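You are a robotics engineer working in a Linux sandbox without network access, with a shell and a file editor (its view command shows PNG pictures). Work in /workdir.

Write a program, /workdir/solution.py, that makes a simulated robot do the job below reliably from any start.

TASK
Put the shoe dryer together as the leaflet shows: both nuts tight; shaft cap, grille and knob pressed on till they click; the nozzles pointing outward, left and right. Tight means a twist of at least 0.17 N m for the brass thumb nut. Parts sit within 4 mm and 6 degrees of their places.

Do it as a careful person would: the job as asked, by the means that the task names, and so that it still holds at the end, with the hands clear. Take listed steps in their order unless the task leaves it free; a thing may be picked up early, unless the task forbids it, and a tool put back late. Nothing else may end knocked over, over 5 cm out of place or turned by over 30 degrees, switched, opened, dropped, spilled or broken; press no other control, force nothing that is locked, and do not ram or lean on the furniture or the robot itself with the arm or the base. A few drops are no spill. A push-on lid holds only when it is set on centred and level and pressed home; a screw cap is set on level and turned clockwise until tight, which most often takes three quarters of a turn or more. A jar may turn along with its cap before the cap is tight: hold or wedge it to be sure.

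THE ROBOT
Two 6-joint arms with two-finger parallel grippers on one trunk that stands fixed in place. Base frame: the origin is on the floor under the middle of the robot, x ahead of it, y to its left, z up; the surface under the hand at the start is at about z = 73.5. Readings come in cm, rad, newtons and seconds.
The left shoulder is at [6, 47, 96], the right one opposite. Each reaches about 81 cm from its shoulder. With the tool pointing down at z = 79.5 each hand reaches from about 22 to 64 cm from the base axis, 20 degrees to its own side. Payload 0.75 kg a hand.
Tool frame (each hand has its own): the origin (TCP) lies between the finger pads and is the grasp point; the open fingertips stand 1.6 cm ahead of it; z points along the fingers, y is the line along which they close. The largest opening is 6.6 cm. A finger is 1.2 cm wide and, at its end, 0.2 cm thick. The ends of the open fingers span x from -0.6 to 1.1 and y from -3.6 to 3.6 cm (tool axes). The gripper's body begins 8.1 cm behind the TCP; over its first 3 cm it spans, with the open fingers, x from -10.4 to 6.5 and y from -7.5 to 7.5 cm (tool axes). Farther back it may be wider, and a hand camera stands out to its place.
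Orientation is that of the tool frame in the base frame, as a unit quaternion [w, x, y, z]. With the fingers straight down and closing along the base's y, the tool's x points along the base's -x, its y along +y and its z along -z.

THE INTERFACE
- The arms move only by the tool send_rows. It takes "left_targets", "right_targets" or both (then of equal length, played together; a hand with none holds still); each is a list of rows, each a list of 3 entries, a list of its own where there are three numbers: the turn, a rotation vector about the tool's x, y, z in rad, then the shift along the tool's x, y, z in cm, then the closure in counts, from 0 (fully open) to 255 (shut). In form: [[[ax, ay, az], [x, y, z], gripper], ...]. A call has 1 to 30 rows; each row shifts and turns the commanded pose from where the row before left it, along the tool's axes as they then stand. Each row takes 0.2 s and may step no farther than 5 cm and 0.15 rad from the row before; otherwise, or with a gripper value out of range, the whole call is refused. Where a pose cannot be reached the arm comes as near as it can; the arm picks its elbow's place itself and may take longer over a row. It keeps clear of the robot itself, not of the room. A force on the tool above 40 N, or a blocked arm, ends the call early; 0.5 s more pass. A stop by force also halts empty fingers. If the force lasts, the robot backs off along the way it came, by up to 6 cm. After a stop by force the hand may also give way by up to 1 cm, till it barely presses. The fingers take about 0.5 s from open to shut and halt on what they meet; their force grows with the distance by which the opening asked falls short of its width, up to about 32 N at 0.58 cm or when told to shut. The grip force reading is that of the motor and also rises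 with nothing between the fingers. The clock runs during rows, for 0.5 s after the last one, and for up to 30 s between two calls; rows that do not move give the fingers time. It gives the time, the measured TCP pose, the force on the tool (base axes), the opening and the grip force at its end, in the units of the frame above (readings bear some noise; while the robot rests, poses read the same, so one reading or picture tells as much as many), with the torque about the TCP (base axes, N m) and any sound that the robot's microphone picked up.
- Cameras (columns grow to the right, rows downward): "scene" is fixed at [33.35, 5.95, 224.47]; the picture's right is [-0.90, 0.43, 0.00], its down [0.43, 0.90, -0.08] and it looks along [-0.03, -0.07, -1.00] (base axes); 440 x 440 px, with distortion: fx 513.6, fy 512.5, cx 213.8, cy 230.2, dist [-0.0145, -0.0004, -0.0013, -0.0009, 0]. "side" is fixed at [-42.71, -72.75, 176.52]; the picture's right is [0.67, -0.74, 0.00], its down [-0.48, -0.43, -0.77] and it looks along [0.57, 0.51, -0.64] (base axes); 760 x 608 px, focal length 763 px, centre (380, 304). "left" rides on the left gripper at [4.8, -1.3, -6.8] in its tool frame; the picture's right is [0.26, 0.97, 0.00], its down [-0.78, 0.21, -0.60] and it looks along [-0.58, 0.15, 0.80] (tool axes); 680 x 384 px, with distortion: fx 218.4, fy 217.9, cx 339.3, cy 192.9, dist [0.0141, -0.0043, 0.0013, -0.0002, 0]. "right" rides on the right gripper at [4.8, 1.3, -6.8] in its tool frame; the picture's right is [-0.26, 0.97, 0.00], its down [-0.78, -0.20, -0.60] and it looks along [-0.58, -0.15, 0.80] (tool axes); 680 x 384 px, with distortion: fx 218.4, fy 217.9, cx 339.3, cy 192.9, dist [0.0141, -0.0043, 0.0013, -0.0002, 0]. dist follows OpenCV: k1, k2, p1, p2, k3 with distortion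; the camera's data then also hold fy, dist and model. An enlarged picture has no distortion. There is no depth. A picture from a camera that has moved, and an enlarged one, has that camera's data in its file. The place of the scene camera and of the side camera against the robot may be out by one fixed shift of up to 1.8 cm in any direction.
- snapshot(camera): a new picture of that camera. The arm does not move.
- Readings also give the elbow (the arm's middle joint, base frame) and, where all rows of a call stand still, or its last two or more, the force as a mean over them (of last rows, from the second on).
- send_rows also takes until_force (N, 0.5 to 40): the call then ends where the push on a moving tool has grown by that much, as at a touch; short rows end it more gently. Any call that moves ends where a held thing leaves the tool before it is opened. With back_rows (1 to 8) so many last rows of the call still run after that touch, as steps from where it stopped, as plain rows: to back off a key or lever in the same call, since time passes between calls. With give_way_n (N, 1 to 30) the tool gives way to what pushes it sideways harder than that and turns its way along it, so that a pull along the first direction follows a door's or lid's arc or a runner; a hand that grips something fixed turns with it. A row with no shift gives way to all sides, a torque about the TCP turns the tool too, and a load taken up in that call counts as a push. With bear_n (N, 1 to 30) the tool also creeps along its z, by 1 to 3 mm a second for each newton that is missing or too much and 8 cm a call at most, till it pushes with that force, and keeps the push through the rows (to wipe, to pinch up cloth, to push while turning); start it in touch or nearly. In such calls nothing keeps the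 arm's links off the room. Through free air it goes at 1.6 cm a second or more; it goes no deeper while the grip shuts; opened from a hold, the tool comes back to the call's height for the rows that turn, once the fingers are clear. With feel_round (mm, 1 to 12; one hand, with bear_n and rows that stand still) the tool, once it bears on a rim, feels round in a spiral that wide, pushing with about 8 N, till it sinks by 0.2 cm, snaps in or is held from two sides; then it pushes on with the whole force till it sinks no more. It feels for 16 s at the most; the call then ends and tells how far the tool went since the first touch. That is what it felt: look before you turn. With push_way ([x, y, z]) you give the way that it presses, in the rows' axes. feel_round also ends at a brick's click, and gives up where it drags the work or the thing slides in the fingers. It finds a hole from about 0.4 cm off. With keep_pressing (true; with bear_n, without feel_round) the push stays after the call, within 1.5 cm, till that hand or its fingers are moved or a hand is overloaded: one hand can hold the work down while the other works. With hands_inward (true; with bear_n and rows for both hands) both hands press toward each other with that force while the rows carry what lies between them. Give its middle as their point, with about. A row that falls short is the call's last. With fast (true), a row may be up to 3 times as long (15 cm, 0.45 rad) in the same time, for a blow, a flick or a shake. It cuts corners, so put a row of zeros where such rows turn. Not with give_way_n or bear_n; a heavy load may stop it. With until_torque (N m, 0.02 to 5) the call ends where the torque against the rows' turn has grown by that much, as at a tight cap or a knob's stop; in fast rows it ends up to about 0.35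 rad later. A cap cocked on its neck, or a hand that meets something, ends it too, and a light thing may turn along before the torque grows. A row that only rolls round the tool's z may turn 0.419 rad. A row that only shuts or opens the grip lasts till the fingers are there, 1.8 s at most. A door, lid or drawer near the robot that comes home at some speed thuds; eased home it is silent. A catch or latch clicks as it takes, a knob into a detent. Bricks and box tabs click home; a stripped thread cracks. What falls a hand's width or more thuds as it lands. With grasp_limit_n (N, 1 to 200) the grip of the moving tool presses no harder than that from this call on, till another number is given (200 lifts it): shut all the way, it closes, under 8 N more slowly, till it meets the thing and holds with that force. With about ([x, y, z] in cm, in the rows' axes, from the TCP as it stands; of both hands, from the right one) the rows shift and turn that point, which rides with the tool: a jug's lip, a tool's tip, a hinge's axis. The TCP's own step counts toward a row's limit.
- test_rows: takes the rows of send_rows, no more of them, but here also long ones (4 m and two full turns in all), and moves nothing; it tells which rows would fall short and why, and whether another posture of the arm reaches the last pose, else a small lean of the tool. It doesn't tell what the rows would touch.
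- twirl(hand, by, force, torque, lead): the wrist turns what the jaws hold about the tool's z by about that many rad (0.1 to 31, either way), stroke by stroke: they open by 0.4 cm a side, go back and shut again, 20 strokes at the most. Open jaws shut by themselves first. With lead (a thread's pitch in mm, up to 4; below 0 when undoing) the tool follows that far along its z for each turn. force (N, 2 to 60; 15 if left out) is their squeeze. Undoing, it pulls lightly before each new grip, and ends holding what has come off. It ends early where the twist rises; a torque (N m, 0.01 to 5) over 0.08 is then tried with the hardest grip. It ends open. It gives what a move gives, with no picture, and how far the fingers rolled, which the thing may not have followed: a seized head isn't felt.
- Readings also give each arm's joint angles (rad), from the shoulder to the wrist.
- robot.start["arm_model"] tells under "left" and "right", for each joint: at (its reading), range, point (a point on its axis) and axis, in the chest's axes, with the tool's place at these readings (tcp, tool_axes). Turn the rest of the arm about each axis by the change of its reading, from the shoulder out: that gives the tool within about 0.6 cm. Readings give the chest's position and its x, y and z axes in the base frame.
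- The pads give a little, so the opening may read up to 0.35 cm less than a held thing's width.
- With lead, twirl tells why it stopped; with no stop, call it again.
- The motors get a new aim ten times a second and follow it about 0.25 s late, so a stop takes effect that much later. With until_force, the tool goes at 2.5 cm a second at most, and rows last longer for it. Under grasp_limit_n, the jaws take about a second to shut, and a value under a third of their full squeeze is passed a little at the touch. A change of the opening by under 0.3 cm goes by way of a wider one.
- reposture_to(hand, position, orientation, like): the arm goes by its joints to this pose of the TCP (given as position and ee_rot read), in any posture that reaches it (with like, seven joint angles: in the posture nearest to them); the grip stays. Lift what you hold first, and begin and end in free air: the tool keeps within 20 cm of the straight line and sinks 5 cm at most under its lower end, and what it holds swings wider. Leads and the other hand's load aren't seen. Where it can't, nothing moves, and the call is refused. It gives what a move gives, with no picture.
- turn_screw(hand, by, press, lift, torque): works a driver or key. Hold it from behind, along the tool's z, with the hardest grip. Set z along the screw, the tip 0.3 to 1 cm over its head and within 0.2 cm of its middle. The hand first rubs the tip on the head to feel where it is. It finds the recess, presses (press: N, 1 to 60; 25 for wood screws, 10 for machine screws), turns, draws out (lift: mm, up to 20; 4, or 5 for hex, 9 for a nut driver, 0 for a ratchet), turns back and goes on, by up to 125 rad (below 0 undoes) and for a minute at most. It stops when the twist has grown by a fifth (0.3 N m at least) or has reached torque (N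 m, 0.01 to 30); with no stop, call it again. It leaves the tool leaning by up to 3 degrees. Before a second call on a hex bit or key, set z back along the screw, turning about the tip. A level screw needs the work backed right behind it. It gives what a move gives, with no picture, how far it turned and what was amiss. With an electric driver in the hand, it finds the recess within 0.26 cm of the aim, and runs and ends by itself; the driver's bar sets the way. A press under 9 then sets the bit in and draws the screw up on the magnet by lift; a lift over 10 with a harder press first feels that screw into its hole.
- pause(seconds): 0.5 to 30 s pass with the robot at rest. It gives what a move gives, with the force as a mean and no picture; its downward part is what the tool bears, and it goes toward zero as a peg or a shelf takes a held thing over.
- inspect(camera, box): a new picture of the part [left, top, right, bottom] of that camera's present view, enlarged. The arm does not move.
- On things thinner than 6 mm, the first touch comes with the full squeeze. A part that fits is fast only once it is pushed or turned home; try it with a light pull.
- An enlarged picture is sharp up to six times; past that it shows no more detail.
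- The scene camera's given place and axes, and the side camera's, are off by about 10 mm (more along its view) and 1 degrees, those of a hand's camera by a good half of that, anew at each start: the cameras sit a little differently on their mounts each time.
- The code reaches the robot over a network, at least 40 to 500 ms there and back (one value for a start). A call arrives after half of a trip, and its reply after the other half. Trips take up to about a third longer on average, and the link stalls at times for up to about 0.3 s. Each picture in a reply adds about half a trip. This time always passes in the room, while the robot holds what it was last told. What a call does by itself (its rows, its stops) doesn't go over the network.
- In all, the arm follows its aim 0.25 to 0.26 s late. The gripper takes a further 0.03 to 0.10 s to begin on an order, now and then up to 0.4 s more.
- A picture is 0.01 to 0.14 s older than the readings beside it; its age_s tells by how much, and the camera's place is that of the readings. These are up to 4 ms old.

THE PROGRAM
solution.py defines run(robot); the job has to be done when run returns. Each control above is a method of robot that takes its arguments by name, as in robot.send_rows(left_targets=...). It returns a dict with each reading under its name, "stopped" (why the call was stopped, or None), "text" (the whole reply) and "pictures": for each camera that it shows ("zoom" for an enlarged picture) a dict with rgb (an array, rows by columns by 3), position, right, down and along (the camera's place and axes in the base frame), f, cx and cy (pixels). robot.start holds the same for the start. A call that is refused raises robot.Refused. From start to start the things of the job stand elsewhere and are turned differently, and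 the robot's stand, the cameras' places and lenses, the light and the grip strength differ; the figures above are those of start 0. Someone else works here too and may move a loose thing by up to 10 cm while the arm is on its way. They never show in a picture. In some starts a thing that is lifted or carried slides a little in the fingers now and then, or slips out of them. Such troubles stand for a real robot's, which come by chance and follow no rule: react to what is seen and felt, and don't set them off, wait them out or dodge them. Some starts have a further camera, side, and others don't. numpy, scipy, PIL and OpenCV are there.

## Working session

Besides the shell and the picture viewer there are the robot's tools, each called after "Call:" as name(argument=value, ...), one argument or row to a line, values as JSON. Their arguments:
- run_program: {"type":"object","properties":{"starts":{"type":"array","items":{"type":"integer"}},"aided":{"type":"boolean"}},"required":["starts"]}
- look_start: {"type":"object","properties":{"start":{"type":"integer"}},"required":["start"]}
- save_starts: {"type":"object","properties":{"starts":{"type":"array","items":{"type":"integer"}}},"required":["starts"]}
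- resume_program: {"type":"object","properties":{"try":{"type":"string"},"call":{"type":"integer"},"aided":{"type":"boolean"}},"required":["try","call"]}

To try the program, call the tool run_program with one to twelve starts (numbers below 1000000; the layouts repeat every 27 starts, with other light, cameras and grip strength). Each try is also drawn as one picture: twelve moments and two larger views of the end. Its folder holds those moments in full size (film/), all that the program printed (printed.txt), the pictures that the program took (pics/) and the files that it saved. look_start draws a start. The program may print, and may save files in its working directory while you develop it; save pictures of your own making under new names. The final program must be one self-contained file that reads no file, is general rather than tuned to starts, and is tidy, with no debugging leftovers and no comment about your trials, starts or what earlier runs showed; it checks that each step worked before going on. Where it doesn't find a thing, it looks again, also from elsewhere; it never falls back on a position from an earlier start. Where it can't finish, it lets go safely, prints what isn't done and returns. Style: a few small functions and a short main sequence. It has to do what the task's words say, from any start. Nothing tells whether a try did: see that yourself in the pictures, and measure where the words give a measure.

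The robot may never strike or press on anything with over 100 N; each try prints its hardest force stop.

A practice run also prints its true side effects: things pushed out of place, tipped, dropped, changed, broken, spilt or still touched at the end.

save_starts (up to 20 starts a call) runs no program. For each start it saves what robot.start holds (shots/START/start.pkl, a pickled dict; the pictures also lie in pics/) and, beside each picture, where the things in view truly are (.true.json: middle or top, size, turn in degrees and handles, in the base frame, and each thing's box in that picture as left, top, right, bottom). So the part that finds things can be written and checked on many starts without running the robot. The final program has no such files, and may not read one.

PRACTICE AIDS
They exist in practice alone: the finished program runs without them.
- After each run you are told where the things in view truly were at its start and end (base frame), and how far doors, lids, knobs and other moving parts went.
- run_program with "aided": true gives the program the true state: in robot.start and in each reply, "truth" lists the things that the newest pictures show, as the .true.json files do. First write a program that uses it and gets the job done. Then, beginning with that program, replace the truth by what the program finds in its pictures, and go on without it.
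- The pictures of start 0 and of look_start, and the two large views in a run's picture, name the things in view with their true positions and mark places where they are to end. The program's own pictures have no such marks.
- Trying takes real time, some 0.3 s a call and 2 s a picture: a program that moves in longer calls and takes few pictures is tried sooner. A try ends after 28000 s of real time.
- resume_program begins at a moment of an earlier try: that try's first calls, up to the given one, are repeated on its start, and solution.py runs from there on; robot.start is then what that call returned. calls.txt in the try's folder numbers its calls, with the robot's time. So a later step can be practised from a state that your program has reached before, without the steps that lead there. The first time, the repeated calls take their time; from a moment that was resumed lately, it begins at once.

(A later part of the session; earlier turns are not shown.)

```bash
cd /workdir && cat src/j_hands.py
```

```text
# ---------------------------------------------------------------- picking up and putting on

def unspun(kind, T, like):
    """A round thing's pose T, turned about its axis to be nearest to another."""
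    return pose(T[:3, 3], between(like[:3, 2], T[:3, 2]) @ like[:3, :3]) if kind in ROUND else T


def hover_over(thing, tool):
    """The tool drawn back till its fingertips are clear of the thing."""
    return backed(tool, 3.6 - carry(inv(tool) @ thing.T, thing.shape.corners)[:, 2].min())


def track(cell, arm, thing, reach, tilt=0.7, guesses=()):
    """Measure a resting thing's pose from close by; tell whether it was seen."""
    view = cell.screened(arm.look(thing.middle(), thing.shape.radius + reach), thing)
    tilt, fits = 8 if thing.kind == "nozzle" else tilt, []
    nearer = unit(view.eye - thing.middle())
    for T in [*guesses, thing.T, shifted(thing.T, 0.7 * nearer), shifted(thing.T, -0.7 * nearer)]:
        fits.append(locate(thing.shape, [view], T, doubt((2, 2, 0.3), (tilt, tilt, 15)), reach))
        if fits[-1].score > 0.55 and len(fits) > len(guesses):
            break
    fit = max(fits, key=lambda fit: fit.score * (fit.count >= 40))
    print("  track", thing.kind, round(fit.score, 2), fit.count, offset(fit.T, thing.T)[:3], offset(fit.T, thing.T)[3:] / DEG)  #dbg
    show(view, (thing.shape, fit.T))  #dbg
    if fit.score < 0.37 or fit.count < 40:
        return False
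    thing.T = unspun(thing.kind, fit.T, thing.T)
    return True


def check_hold(arm, view=None, reach=0.6):
    """Measure how the load sits in the fingers."""
    thing, axes = arm.load, arm.tool()[:3, :3]
    view = view or arm.look(thing.middle(), thing.shape.radius + 0.6)
    fit = locate(thing.shape, [view], thing.T, doubt((0.4, 0.15, 0.3), (2, 5, 3), axes), reach)
    if fit.score < 0.45:
        slid = [locate(thing.shape, [view], T, doubt((1, 0.15, 1), (2, 15, 5), axes), 1.5)
                for a in (0, -15, 15) for T in [nudged(thing.T, np.r_[0, 0, 0, a * DEG * axes[:, 1]], carry(arm.tool(), UP))]]
        fit = max([fit] + slid, key=lambda f: f.score * min(1, f.count / (fit.count + 1)) + 0.08 * (f is fit))
    print("  hold", round(fit.score, 2), fit.count, arm.width, offset(inv(arm.tool()) @ fit.T, arm.held) * np.r_[1, 1, 1, [1 / DEG] * 3])  #dbg
    show(view, (thing.shape, fit.T))  #dbg
    if fit.score > 0.3:
        thing.T = unspun(thing.kind, fit.T, thing.T)
        arm.held = inv(arm.tool()) @ thing.T


def roomy_opening(cell, thing, tool, slacks):
    """The widest of these openings for which there is room round a thing."""
    terrain, tool = cell.bench.terrain(thing), shifted(tool, 0.4 * UP)
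    widths = [opening(thing.kind, slack) for slack in slacks]
    return max((w for w in widths if terrain.clearance(carry(tool, hand_points(w))) >= 0.4), default=opening(thing.kind))


def reach_for(cell, arm, thing, tool):
    """Bring the open fingers round a thing, watching it on the way."""
    grip, tilt = inv(thing.T) @ tool, 5 if cell.bench.on_housing(thing) else 0.7
    arm.closure = closure_for(roomy_opening(cell, thing, tool, (1.1, 1.45, 1.8)))
    cell.travel(arm, shifted(hover_over(thing, tool), UP))
    for look, reach in enumerate((2.0, 1.0, 0.6, 0.6)):
        before = thing.middle()
        if not track(cell, arm, thing, reach, tilt):
            cell.bench.ghosts.append(thing)
            raise Trouble(f"the {thing.kind} is not where it was", thing)
        arm.glide(hover_over(thing, thing.T @ grip))
        if look and norm(thing.middle() - before) < 0.3:
            break
    arm.glide(backed(thing.T @ grip, 1.4), 1.0, until_force=12)
    if arm.ease(thing.T @ grip, 8) > 0.6:
        arm.glide(hover_over(thing, arm.tool()), 1.0)
        raise Trouble(f"the fingers do not get round the {thing.kind}")
    print("  at pick", offset(arm.tool(), thing.T @ grip)[:3])  #dbg


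def pick(cell, move):
    arm, thing = cell.use(move.side), move.thing
    reach_for(cell, arm, thing, move.pick)
    arm.load, arm.held = thing, inv(arm.tool()) @ thing.T
    arm.grip(0)
    arm.follow(cell.rising(arm, arm.tool(), 4))
    check_hold(arm)
    return arm


def tool_for(cell, arm, goal):
    """The tool's pose that brings the load to the goal, in the handiest of its like turns."""
    kind = arm.load.kind
    turns = range(0, 360, 6) if kind in ROUND else [0, 180] if kind == "filter" else [0]
    tools = np.array([goal @ flat(0, 0, 0, a * DEG) @ inv(arm.held) for a in turns])
    for terrain, lift in ((cell.bench.terrain(arm.load), 0), (cell.bench.terrain(arm.load), 0.8), (None, 0.8)):
        cost = efforts(arm.chain, tools + pose(lift * UP) - np.eye(4), terrain, opening(kind))
        if cost.min() < np.inf:
            return tools[cost.argmin()]
    return tools[norm(arm.chain.wrist(tools), axis=1).argmin()]


def goal_for(cell, slot, like):
    """The slot's pose, in the one of its equal turns that is nearest to another pose."""
    goals = [cell.bench.housing.T @ slot.place @ flat(0, 0, 0, a) for a in (0, math.pi * (slot.kind == "filter"))]
    return unspun(slot.kind, min(goals, key=lambda T: norm(T - like)), like)


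def sight_seat(cell, arm, slot):
    """The slot's pose and the load's, measured in one enlarged view."""
    goal = goal_for(cell, slot, arm.load.T)
    rim = shifted(goal, UP * (slot.rim - slot.place[2, 3]))[:3, 3]
    view = arm.look((rim + arm.load.middle()) / 2, arm.load.shape.radius + 1.5 + norm(rim - arm.load.middle()) / 2)
    check_hold(arm, view, 0.3)
    if slot.kind == "nozzle":
        base = min((t for t in cell.bench.things if t.slot and "tube" in t.kind), key=lambda t: norm(t.T[:2, 3] - goal[:2, 3]))
        shape, view, unsure, reach = base.shape, cell.screened(view, base), doubt((0.4, 0.4, 0.15), 0.7), 0.8
    else:
        base, (shape, view), unsure, reach = cell.bench.housing, cell.landmark(view), doubt((0.15, 0.15, 0.05), 0.2), 0.3
    fit = locate(shape, [view], base.T, unsure, reach)
    seen = unspun(base.kind, fit.T, base.T) @ inv(base.T) @ goal if fit.score > 0.3 else goal
    print("  seat", round(fit.score, 2), fit.count, offset(seen, goal)[:3], "load off", offset(arm.load.T, seen) * np.r_[1, 1, 1, [1 / DEG] * 3])  #dbg
    show(view, (shape, fit.T))  #dbg
    return seen


def creep(arm, goal, lift):
    """Lower the load in small steps, steering it over its seat and feeling round; tell whether it went in."""
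    calm, touches, arm.snapped = arm.force[2], 0, False
    for k in range(45):
        miss, push = offset(goal, arm.load.T), arm.force[2] - calm
        height = -miss[2] - lift
        print("     ", k, -miss[:2], round(height, 2), arm.force, miss[3:] / DEG)  #dbg
        if arm.snapped or height < -0.35 or touches > (16 if lift > 0.5 else 5):
            break
        touches += touches > 0 or push > 3 and height < 0.4
        aside = min(0.06 + 0.01 * touches, 0.2) * (touches > 2) * np.array([math.cos(0.7 * touches), math.sin(0.7 * touches)])
        sink = -max(0.14, 0.3 * height) if push < 3.5 else 0.05 * (push > 8)
        arm.nudge(np.r_[0.7 * (miss[:2] + aside), sink, 0.3 * miss[3:]], arm.load.T[:3, 3])
    return arm.snapped or height < (-0.2 if lift > 0.5 else 0.2)


def press(arm, goal, lift):
    """Push the load down till it clicks or sits; tell whether it is in."""
    thing = arm.load
    if not arm.snapped and lift > 0.5:
        arm.ease(shifted(goal, -0.3 * UP) @ inv(arm.held), 6)
    for force in range(6, 36 if thing.kind in SNAPPING else 12, 2):
        if arm.snapped or thing.kind not in SNAPPING and thing.T[2, 3] < goal[2, 3] + 0.25 + 0.6 * (thing.kind == "nut"):
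            break
        arm.bear(force * UP, arm.held[:3, 3])
        print("   press", force, offset(arm.load.T, goal)[:3], arm.force, arm.lag / DEG)  #dbg
    if thing.kind in SNAPPING:
        thing.fast = arm.snapped
        return thing.fast
    check_hold(arm)
    print("   in", offset(arm.load.T, goal)[:3])  #dbg
    return thing.T[2, 3] < goal[2, 3] + lift - 0.45


def let_go(cell, arm):
    """Open as wide as there is room, and draw back."""
    thing, arm.load = arm.load, None
    arm.relax()
    arm.grip(roomy_opening(cell, thing, arm.tool(), (1.1, 1.5, 2.0, 2.6)))
    arm.glide(hover_over(thing, arm.tool()), 1.0)


def put_down(cell, arm, goal):
    thing, tool = arm.load, tool_for(cell, arm, goal)
    goal = tool @ arm.held
    cell.travel(arm, shifted(tool, 3 * UP))
    check_hold(arm)
    arm.glide(shifted(goal, UP) @ inv(arm.held), 1.0, until_force=10)
    if arm.ease(shifted(goal, -0.8 * UP) @ inv(arm.held), 4) > 1.8:
        raise Trouble(f"something keeps the {thing.kind} off the table")
    let_go(cell, arm)
    if not track(cell, arm, thing, 1.5):
        raise Trouble(f"the {thing.kind} did not stay where it was put", thing)


def insert(cell, arm, slot):
    """Bring the load to its slot and put it in."""
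    lift = slot.rim - slot.place[2, 3]
    cell.travel(arm, shifted(tool_for(cell, arm, cell.bench.housing.T @ slot.place), UP * (lift + 3)))
    for _ in range(3):
        cell.sight_housing(arm)
        arm.glide(shifted(sight_seat(cell, arm, slot), UP * (lift + 0.8)) @ inv(arm.held), 0.7)
        goal = sight_seat(cell, arm, slot)
        cell.calibration.doubt_housing(0.1, 0.2 * DEG)
        if creep(arm, goal, lift) and press(arm, goal, lift):
            return
        arm.glide(shifted(arm.tool(), UP * (goal[2, 3] + lift + 3 - arm.load.T[2, 3])), 0.7)
    raise Trouble(f"the {slot.kind} does not go in")


def confirm(cell, arm, thing, slot):
    """Look at a thing that should be in its slot, and note it as fitted if it is; tell whether it was seen."""
    before = thing.T
    cell.sight_housing(arm)
    goal = goal_for(cell, slot, before)
    if not thing.fast and not track(cell, arm, thing, 1.0, 4, [goal]):
        return False
    miss = offset(thing.T, goal_for(cell, slot, thing.T), thing.shape.middle)
    print("  FINAL", thing.kind, thing.fast, miss * np.r_[1, 1, 1, [1 / DEG] * 3])  #dbg
    sits = norm(miss[:2]) < 0.8 and miss[2] < (1.05 if slot.kind == "nut" else 0.5) and abs(miss[3:]).max() < 4.5 * DEG
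    if thing.fast or sits and slot.kind not in SNAPPING:
        thing.slot, thing.T = slot, goal_for(cell, slot, thing.T)
    return True


def mount(cell, arm, slot):
    """Fit the load into its slot, let go and see that it sits."""
    thing = arm.load
    insert(cell, arm, slot)
    let_go(cell, arm)
    if not confirm(cell, arm, thing, slot):
        raise Trouble(f"the {thing.kind} is not to be seen in its place", thing)
    if not thing.slot:
        raise Trouble(f"the {thing.kind} does not sit right")


def run_down(cell, arm, nut, grip, angle):
    """Spin a nut down its stud in long strokes with a light grip, till it resists."""
    first = arm.q[5]
    for _ in range(math.ceil(44 / angle)):
        arm.grip(2.1)
        arm.nudge(np.array([0, 0, -0.1, 0, 0, 0]), nut.middle())
        stopped = arm.spin(angle, until_torque=0.1)
        print("   stroke", arm.q[5], arm.force, arm.reply[arm.side + "_moment"], arm.width, str(stopped)[:60])  #dbg
        arm.grip(3.8)
        arm.spin(first - arm.q[5])
        if not track(cell, arm, nut, 0.5):
            raise Trouble("the nut is not on its stud", nut)
        print("   nut", offset(nut.T, goal_for(cell, nut.slot, nut.T))[:3], "tool", offset(arm.tool(), shifted(grip, nut.T[:3, 3]))[:3])  #dbg
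        if norm((arm.tool() - grip)[:3, 3] - nut.T[:3, 3]) > 0.2:
            arm.ease(shifted(grip, nut.T[:3, 3]), 8)
        if stopped:
            return


def tighten(cell, nut):
    """Run a nut down and twist it tight."""
    nut.T = shifted(goal_for(cell, nut.slot, nut.T), 0.5 * UP)
    cost, side, tool, angle = cell.bench.strokes(nut.T, cell.bench.terrain(nut))
    if cost == np.inf:
        raise Trouble("no hand gets over the nut")
    arm, grip = cell.use(side), shifted(tool, -nut.T[:3, 3])
    print("TIGHTEN", side, round(cost, 1), angle, tool[:3, 2])  #dbg
    reach_for(cell, arm, nut, tool)
    run_down(cell, arm, nut, grip, angle)
    arm.spin(angle / 3)
    for _ in range(6):
        arm.note(cell.robot.twirl(hand=side, by=3, lead=1.0, torque=0.25))
        print("   twirl", arm.reply["stopped"], arm.reply.get("fingers rolled"), arm.q[5], arm.width, (arm.tool()[:3, 3] - nut.T[:3, 3]))  #dbg
        if arm.reply["stopped"]:
            break
    tight, arm.lag = "twist" in (arm.reply["stopped"] or ""), np.zeros(6)
    arm.grip(4.4)
    arm.glide(hover_over(nut, arm.tool()), 1.0)
    cell.calibration.doubt_housing(0.3, 1 * DEG)
    cell.sight_housing(arm)
    seat = goal_for(cell, nut.slot, nut.T)
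    if not track(cell, arm, nut, 1.0, 0.7, [seat]):
        raise Trouble("the nut is not on its stud", nut)
    print("  TIGHT", tight, offset(nut.T, seat)[:3])  #dbg
    nut.fast, nut.T = tight and nut.T[2, 3] < seat[2, 3] + 0.35, seat
    if not nut.fast:
        raise Trouble("the nut is not tight yet")


def tug(cell, site):
    """Slide the housing to the site by one of its walls."""
    housing, move = cell.bench.housing, cell.bench.tugs(site, cell.bench.terrain())
    if move.cost == np.inf:
        raise Trouble("no hand gets at the housing's wall")
    arm, grip = cell.use(move.side), inv(housing.T) @ move.pick
    arm.closure = closure_for(2.2)
    cell.travel(arm, backed(move.pick, 5))
    cell.sight_housing(arm)
    arm.glide(backed(housing.T @ grip, 3))
    if arm.ease(housing.T @ grip, 8) < 0.7:
        arm.grip(0)
        grip = inv(housing.T) @ arm.tool()
        arm.glide(site @ grip, 1.0)
        print("  tugged", offset(arm.tool(), site @ grip) * np.r_[1, 1, 1, [1 / DEG] * 3], arm.force, arm.reply["stopped"])  #dbg
        arm.relax()
        cell.calibration.doubt_housing(1.5, 6 * DEG, arm.tool() @ inv(grip))
        cell.shift_housing(cell.calibration.housing())
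        arm.grip(2.2)
    arm.glide(backed(arm.tool(), 5))
    cell.study_housing(move.side, 1, 5)
```

```bash
cd /workdir && cat src/b_models.py src/c_track.py
```

```text
# ---------------------------------------------------------------- the parts (cm, origin under the middle)

FEET, RIM, DECK, SPIGOT = 0.2, 6.0, 6.4, 2.0
RINGS = [(9.2, 0), (-9.2, 0)]
GUIDES = [(4.2, 0), (-4.2, 0)]
STUDS = [(0, 5.6), (0, -5.6)]
TIMER = (5.2, -5.2)
SPIGOTS = [(10.2, 4.0), (-10.2, 4.0), (10.2, -4.0), (-10.2, -4.0)]
PEGS = [(x, 0) for x in (-10.65, -3.55, 3.55, 10.65)]
MARKS = {"housing": block(1.49, 1.28, 0.4, 5.12, 1, 0.3).at((5.22, -5.3, 0)),
         "lid": circle(0.435, 0.4, -1).at((*TIMER, 0)), "nut": circle(0.32, 1.56, -1, 30)}
PLATFORM = solid((-20, 17.5), (-61, 61), (76.8, 84.2)) + rod(9, 84.2, 100).at((6, 47, 0), (6, -47, 0))


def at_height(spots, z):
    return [(x, y, z) for x, y in spots]


def pin(radius, low, high, face, shade):
    return rod(radius, low, high - 0.2, shade) + circle(face, high, 1)


def box_shape():
    """The outside of the housing."""
    shape = rectangle(13.35, 7.45, 0.1, -1, 0.9, 0.5) + solid((-13.2, 13.2), (-7.2, 7.2), (0, 0.4))
    for k in (-1, 1):
        shape += solid((-13.0, 13.0), (k * 7.1, k * 7.5), (0.2, 5.85))
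        shape += solid((k * 13.1, k * 13.5), (-7.0, 7.0), (0.2, 5.85))
    return shape


def pins_shape():
    """The studs and the timer's shaft."""
    return (pin(0.24, RIM, 7.85, 0.21, 0).at(*at_height(STUDS, 0))
            + pin(0.295, 5.2, 7.3, 0.21, -1).at((*TIMER, 0)))


def inside_shape():
    """What the open housing shows."""
    corners = [(0.79, 2.72), (0.79, 3.59), (-0.79, 3.59), (-0.79, 2.72), (-0.49, 2.72), (-0.49, 3.31),
               (0.49, 3.31), (0.49, 2.72), (0.79, 2.72)]
    guide = path(at_height(corners, 3.4), 1) + solid((-0.75, 0.75), (3.35, 3.55), (0.4, 3.3))
    return (bead(rectangle(13.3, 7.28, 5.8, 0, 0.65, 0.4), 0.16)
            + ring(2.09, 2.41, 1.5).at(*at_height(RINGS, 0))
            + guide.at(*[(x, y, 0, a) for x, y in GUIDES for a in (0, math.pi)])
            + circle(2.04, 1.53, 1) + pin(0.29, 1.7, 4.75, 0.19, -1)
            + (rod(0.79, 0.4, RIM, -1, 0.4) + circle(0.79, RIM)).at(*at_height(STUDS, 0))
            + MARKS["housing"])


def lid_shape():
    spigot = (rod(1.3, 0.4, 2.15) + cone(1.3, 2.15, 1.19, 2.6) + ring(0.98, 1.19, 2.6) + circle(1.3, 0.4, -1))
    return (solid((-13.5, 13.5), (-7.5, 7.5), (0, 0.4)) + rectangle(13.5, 7.5, 0.4, 1, 0, 0.4)
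            + circle(2.37, 0.4, -1) + circle(0.36, 0.4, -1).at(*at_height(STUDS, 0))
            + MARKS["lid"] + spigot.at(*at_height(SPIGOTS, 0)))


def filter_shape():
    window = (path([(2.8, -0.38, 0.4), (2.8, -0.38, 4.38), (0.2, -0.38, 4.38), (0.2, -0.38, 0.4)], -1, 0.2)
              + path([(0.2, -0.27, 0.4), (2.8, -0.27, 0.4)], -1))
    half = (window.at((0, 0, 0), (-3, 0, 0)) + path([(-3.17, -0.38, 4.77), (3.17, -0.38, 4.77)], 1)
            + path([(3.18, -0.3, 4.78), (3.18, 0.3, 4.78)], 1, 0.06) + path([(3.18, -0.3, 0.02), (3.18, 0.3, 0.02)], 0, 0.06)
            + path([(3.18, -0.38, 4.7), (3.18, -0.38, 0.02), (-3.18, -0.38, 0.02), (-3.18, -0.38, 4.7)]))
    half += solid((2.8, 3.2), (-0.4, 0.4), (0, 4.8))
    return (half.at((0, 0, 0, 0), (0, 0, 0, math.pi)) + solid((-3.2, 3.2), (-0.28, 0.28), (0, 4.8))
            + solid((-3.2, 3.2), (-0.4, 0.4), (4.38, 4.8)))


def grille_shape():
    rings = sum((circle(r, 1.17) for r in (2.19, 1.8, 1.59, 1.2, 0.99, 0.6)), Shape())
    return rod(2.8, 0.28, 1.17) + circle(2.8, 0.28) + circle(2.8, 1.17) + rod(2.3, 0, 0.28) + rings


def tube_shape(height):
    shoulder = height - SPIGOT
    return (rod(1.7, 0, shoulder - 0.04, -1) + circle(1.71, 0, -1) + circle(1.68, shoulder - 0.04)
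            + rod(1.3, shoulder, height - 0.3) + circle(1.14, height) + circle(1.03, height, -1))


def nozzle_shape():
    pipe, mouth = horn([(-0.03, 2.4, 1.74), (0.275, 4.1, 1.59), (1.125, 5.165, 1.484),
                        (2.67, 5.93, 1.287), (4.21, 6.455, 1.036)])
    opening = circle(0.87, 0.03, -1, 40) + circle(0.98, 0.03, 0, 40)
    return pipe + opening.moved(mouth) + rod(1.72, 0, 2.4) + circle(1.72, 0)


SHAPES = {
    "housing": box_shape() + pins_shape() + inside_shape(),
    "closed housing": box_shape() + pins_shape() + lid_shape().at((0, 0, RIM)),
    "lid": lid_shape(),
    "fan": (Shape(hulls=rod(2.7, 0, 2.2).hulls) + ring(2.09, 2.7, 2.2) + ring(0.35, 0.7, 2.2)
            + circle(2.68, 0) + circle(2.7, 2.0, 1)),
    "cap": (rod(0.7, 0, 1.2, 0, 0.1) + circle(0.7, 0, 0, 40) + circle(0.7, 1.2, 0, 40)
            + cone(0.7, 1.2, 0.37, 1.5) + circle(0.37, 1.5, 1, 30)),
    "filter": filter_shape(),
    "pot": rod(2.0, 0, 4.0) + circle(1.99, 0.05) + bead(circle(1.8, 3.97), 0.2) + Shape(hulls=rod(1.85, 4, 4.2).hulls),
    "nut": (rod(1.19, 0.66, 1.56, 0, 0.1) + circle(1.19, 0.66, 0, 50) + circle(1.17, 1.56, 0, 70) + MARKS["nut"]
            + Shape(hulls=rod(0.55, 0, 0.66).hulls)),
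    "grille": grille_shape(),
    "knob": rod(1.2, 0, 1.35, 0, 0.1) + circle(1.19, 0, 0, 50) + circle(1.14, 1.46, 1, 70),
    "long tube": tube_shape(14.2),
    "short tube": tube_shape(8.2),
    "nozzle": nozzle_shape(),
    "rack": block(12.6, 2.4, 0, 0.8, 1, 0.4) + (rod(1.1, 0.8, 2.0) + circle(1.1, 2.0)).at(*at_height(PEGS, 0)),
    "stand": block(2.7, 3.8, 0, 2.4),
}


def finger_edges(width):
    """The fingers' outline as the hand camera sees it, in the tool frame."""
    shape = Shape()
    for k in (-1, 1):
        corners = [(1.49, 1.58, -1.5), (0.89, 0.15, 1.6), (0.89, 0, 1.6), (-0.12, 0, 1.6), (-2.09, 0.56, -4)]
        shape += path([(x, k * (width / 2 + y), z) for x, y, z in corners], -k, 0.12)
    return shape


FINGER = np.array([(1.6, -0.15, 0.9, 0, 0.2), (-1.5, -1.25, 1.5, 0.3, 1.6),
                   (-5.5, -2.9, 3.1, 0.7, 3.1), (-8.1, -3, 3, 0.9, 3.1)])
PALM = [((-3, 3), (-8.2, 8.2), (-11, -8)), ((-11, -3), (-2.9, 2.9), (-14.5, -9.6)),
        ((3, 6.7), (-2.7, 2.7), (-11, -6.5)), ((-3.8, 3.8), (-3.8, 3.8), (-24, -11))]
PALM_HULLS = [solid(*spans).hulls[0] for spans in PALM]


def finger_hulls(width, margin=0.0):
    return [Hull(np.array([(x, k * (width / 2 + y), z + margin) for z, x0, x1, y0, y1 in FINGER
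                           for x in (x0 - margin, x1 + margin) for y in (y0 - margin, y1 + margin)])) for k in (-1, 1)]


@functools.cache
def hand_points(width):
    """Points on the skin of the hand, in the tool frame; the fingers come first."""
    points = []
    for z in (1.6, 1.1, 0.5, -0.2, -1, -2, -3.2, -4.5, -6):
        x0, x1, y0, y1 = (np.interp(-z, -FINGER[:, 0], column) for column in FINGER.T[1:])
        points += [(x, k * (width / 2 + y), z) for x in np.linspace(x0, x1, 3) for y in (y0, y1) for k in (-1, 1)]
    for spans in PALM:
        grid = itertools.product(*[np.linspace(a, b, 2 + int((b - a) / 2.8)) for a, b in spans])
        points += [p for p in grid if any(v in span for v, span in zip(p, spans))]
    return np.array(points)


# ---------------------------------------------------------------- fitting shapes to pictures

PAD = 48


class Lens:
    """A pinhole camera at a pose."""

    def __init__(self, picture, camera):
        self.f, self.centre = picture["f"], np.array([picture["cx"], picture["cy"]])
        self.size, self.camera, self.eye = np.array(picture["rgb"].shape[1::-1]), camera, camera[:3, 3]

    def local(self, points):
        return (points - self.camera[:3, 3]) @ self.camera[:3, :3]

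    def pixels(self, points):
        p = self.local(points)
        return self.centre + self.f * p[..., :2] / np.maximum(p[..., 2:], 0.1)

    def inside(self, points, margin=3):
        at = self.pixels(points)
        return ((at > margin) & (at < self.size - 1 - margin)).all(-1) & (self.local(points)[..., 2] > 1)

    def on_level(self, pixels, z):
        """Where the rays of these pixels meet the height z."""
        flat_rays = (np.asarray(pixels, float) - self.centre) / self.f
        rays = flat_rays @ self.camera[:3, :2].T + self.camera[:3, 2]
        return self.camera[:3, 3] + rays * (z - self.camera[2, 3]) / np.minimum(rays[..., 2:], -0.05)


class View(Lens):
    """An undistorted picture, its camera's pose and the solids that block it."""

    def __init__(self, picture, camera, blockers=()):
        super().__init__(picture, camera)
        self.rgb, self.blockers, self.maps = np.ascontiguousarray(picture["rgb"]), list(blockers), {}
        light = cv2.GaussianBlur(np.log(self.rgb.astype(np.float32) + 20), (0, 0), 0.9)
        gx, gy = (cv2.Sobel(light, -1, a, 1 - a, scale=1 / 8) for a in (1, 0))
        mean = np.full((1, 3), 1 / 3)
        self.tensor = cv2.merge([cv2.transform(g, mean) for g in (gx * gx, gx * gy, gy * gy)])
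        self.slope = cv2.merge([cv2.transform(g, mean) for g in (gx, gy)])
        self.faint = max(0.018, 3.0 * math.sqrt(np.median(self.tensor[::4, ::4, 0])))

    def free(self, points):
        seen = self.inside(points)
        if seen.any():
            aim = unit(points[seen].mean(0) - self.eye)
            spread = math.acos(min(1, (unit(points[seen] - self.eye) @ aim).min()))
            for hull in self.blockers:
                way = hull.middle - self.eye
                far = math.sqrt(way @ way)
                if far < hull.radius or math.acos(min(1, way @ aim / far)) < spread + math.asin(hull.radius / far):
                    seen[seen] = ~hull.hides(points[seen], self.eye)
        return seen

    def visible(self, shape, T, most=1200):
        """The contour samples of the shape at T (in its own frame) that this view shows."""
        eye = carry(inv(T), self.camera[:3, 3])
        rows = shape.contours(eye)
        rows = rows[self.free(carry(T, rows[:, :3]))]
        rows = rows[abs((unit(rows[:, :3] - eye) * rows[:, 3:6]).sum(1)) < 0.996]
        rows = rows[np.linspace(0, len(rows) - 1, min(len(rows), most)).astype(int)]
        for hull in shape.hulls:
            rows = rows[~hull.hides(rows[:, :3], eye)]
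        return rows

    def project(self, rows, T):
        points = carry(T, rows[:, :3])
        at = self.pixels(points)
        along = unit(self.pixels(points + 0.01 * rows[:, 3:6] @ T[:3, :3].T) - at)
        return points, at, np.c_[-along[:, 1], along[:, 0]]

    def sample(self, image, at):
        at = at.astype(np.float32)
        return cv2.remap(image, at[..., 0], at[..., 1], cv2.INTER_LINEAR)

    def contrast(self, tensor, nx, ny):
        """Edge contrast across the normal (nx, ny), less that along it."""
        across = nx * nx * tensor[..., 0] + 2 * nx * ny * tensor[..., 1] + ny * ny * tensor[..., 2]
        along = tensor[..., 0] + tensor[..., 2] - across
        return np.sqrt(np.maximum(across - 3 * along, 0))

    def nearest_edges(self, at, normals, shades, reach):
        """Per sample: the signed distance to the likeliest edge, and its strength."""
        steps = np.arange(-reach - 1, reach + 2)
        spots = at[:, None] + steps[:, None] * normals[:, None]
        along = 1.5 * np.c_[normals[:, 1], -normals[:, 0]][:, None]
        tensor = sum(self.sample(self.tensor, spots + k * along) for k in (-1, 0, 1)) / 3
        c = self.contrast(tensor, normals[:, :1], normals[:, 1:])
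        left, mid, right = c[:, :-2], c[:, 1:-1], c[:, 2:]
        rise = (self.sample(self.slope, spots[:, 1:-1]) * normals[:, None]).sum(2) * shades[:, None]
        strength = (mid / (mid + 0.5 * self.faint)) ** 2 * ((mid > left) & (mid >= right) & (rise <= 0))
        best = np.arange(len(at)), (strength * np.exp(-(steps[1:-1] / (1.3 * reach)) ** 2)).argmax(1)
        fine = 0.5 * (left - right)[best] / np.minimum((left - 2 * mid + right)[best], -1e-9)
        return steps[1:-1][best[1]] + np.clip(fine, -0.5, 0.5), strength[best]

    def edge_maps(self, cell):
        """Coarse, padded maps of edge strength for eight directions."""
        if cell not in self.maps:
            maps = []
            for a in np.arange(8) * math.pi / 8:
                c = self.contrast(self.tensor, math.cos(a), math.sin(a))
                c = cv2.dilate(c * c / (c * c + 2 * self.faint ** 2), np.ones((cell + 1, cell + 1)))
                maps.append(np.pad(cv2.GaussianBlur(c[cell // 2::cell, cell // 2::cell], (0, 0), 0.6), PAD))
            self.maps[cell] = maps
        return self.maps[cell]

    def best_shifts(self, shape, T, reach, count, paint=None):
        """Scores and poses, shifted across the view by up to reach cm, where the edges
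        match best; with a paint mask, also where the body lies on that paint."""
        rows = self.visible(shape, T, 160)
        if len(rows) < 12:
            return []
        points, at, normals = self.project(rows, T)
        scale = self.f / self.local(points)[:, 2].mean()
        cell = int(np.clip(math.sqrt(reach * scale) / 2, 2, 8))
        n = min(math.ceil(reach * scale / cell), PAD - 2)
        maps = self.edge_maps(cell)
        bins = np.round(np.arctan2(normals[:, 1], normals[:, 0]) * 8 / math.pi).astype(int) % 8
        corners = (at // cell).astype(int) + PAD - n
        score = sum(maps[b][v:v + 2 * n + 1, u:u + 2 * n + 1] for b, (u, v) in zip(bins, corners)) / len(at)
        if paint is not None:
            grid = cell * np.stack(np.meshgrid(*[np.arange(-n, n + 1)] * 2), -1).reshape(-1, 2)
            body = self.sample(paint, self.pixels(carry(T, shape.body))[:, None] + grid)
            score *= body.mean(0).reshape(score.shape) ** 0.5
        peaks = np.argwhere(score == cv2.dilate(score, np.ones((5, 5))))
        peaks = peaks[np.argsort(-score[tuple(peaks.T)])[:count]]
        middle = points.mean(0)
        aims = middle + (peaks[:, ::-1] - n) @ self.camera[:3, :2].T * cell / scale
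        return [(score[tuple(p)], pose(self.eye, between(middle - self.eye, aim - self.eye)) @ pose(-self.eye) @ T)
                for p, aim in zip(peaks, aims)]


class Fit:
    """A fitted pose, the share of its edges that were found, and its covariance about the middle."""

    def __init__(self, T, score=0.0, count=0, cover=np.eye(6) * 99, middle=(0, 0, 0)):
        self.T, self.score, self.count, self.cover, self.middle = T, score, count, cover, middle
        self.spread = np.sqrt(np.diag(cover))


def doubt(shift, tilt, axes=np.eye(3)):
    """Information matrix for a pose known to shift (cm) and tilt (degrees) along axes."""
    sigma = np.r_[np.broadcast_to(shift, 3), np.broadcast_to(tilt, 3) * DEG]
    frame = np.kron(np.eye(2), axes)
    return frame @ np.diag(sigma ** -2.0) @ frame.T


def edge_equations(view, rows, T, pivot, reach):
    points, at, normals = view.project(rows, T)
    miss, strength = view.nearest_edges(at, normals, rows[:, 6], reach)
    p = view.local(points)
    pull = np.c_[normals, -(normals * p[:, :2]).sum(1) / p[:, 2]] * (view.f / p[:, 2:]) @ view.camera[:3, :3].T
    return np.c_[pull, cross(points - pivot, pull)], miss, strength, view.f / p[:, 2]


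def refine(shape, views, T, prior, information, reaches=(9, 6, 4, 3, 2, 2)):
    """Move T till the shape's edges lie on those of the views."""
    middle = shape.middle
    for k, reach in enumerate(reaches):
        if k % 2 == 0:
            seen = [(v, rows) for v in views for rows in [v.visible(shape, T)] if len(rows) > 5]
        if not seen:
            return Fit(T)
        pivot = carry(T, middle)
        parts = [edge_equations(v, rows, T, pivot, reach) for v, rows in seen]
        J, miss, strength, scale = (np.concatenate(p) for p in zip(*parts))
        noise = np.hypot(0.6, 0.012 * scale)
        drift, step = offset(T, prior, middle), np.zeros(6)
        for width in (0.6 * reach, 0.35 * reach, 0.2 * reach):
            weight = strength / (1 + ((miss - J @ step) / np.hypot(width, noise)) ** 2) ** 2
            weight *= 0.15 / (noise ** 2 + 0.01 * reach ** 2)
            H = J.T @ (J * weight[:, None]) + information
            step = np.linalg.solve(H, J.T @ (weight * miss) - information @ drift)
        T = nudged(T, step, pivot)
    score = np.mean(strength * np.exp(-0.5 * ((miss - J @ step) / (1.6 * noise)) ** 2))
    return Fit(T, score, len(miss), inv(H), middle)


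def locate(shape, views, prior, information, reach=0.0, tries=3):
    """The best fit within about reach cm of the prior pose."""
    starts = [prior] + ([T for _, T in views[0].best_shifts(shape, prior, reach, tries)] if reach else [])
    fits = [refine(shape, views, T, prior, information) for T in starts]
    most = max(f.count for f in fits)
    return max(fits, key=lambda f: f.score * min(1, f.count / (0.6 * most + 1)))
```

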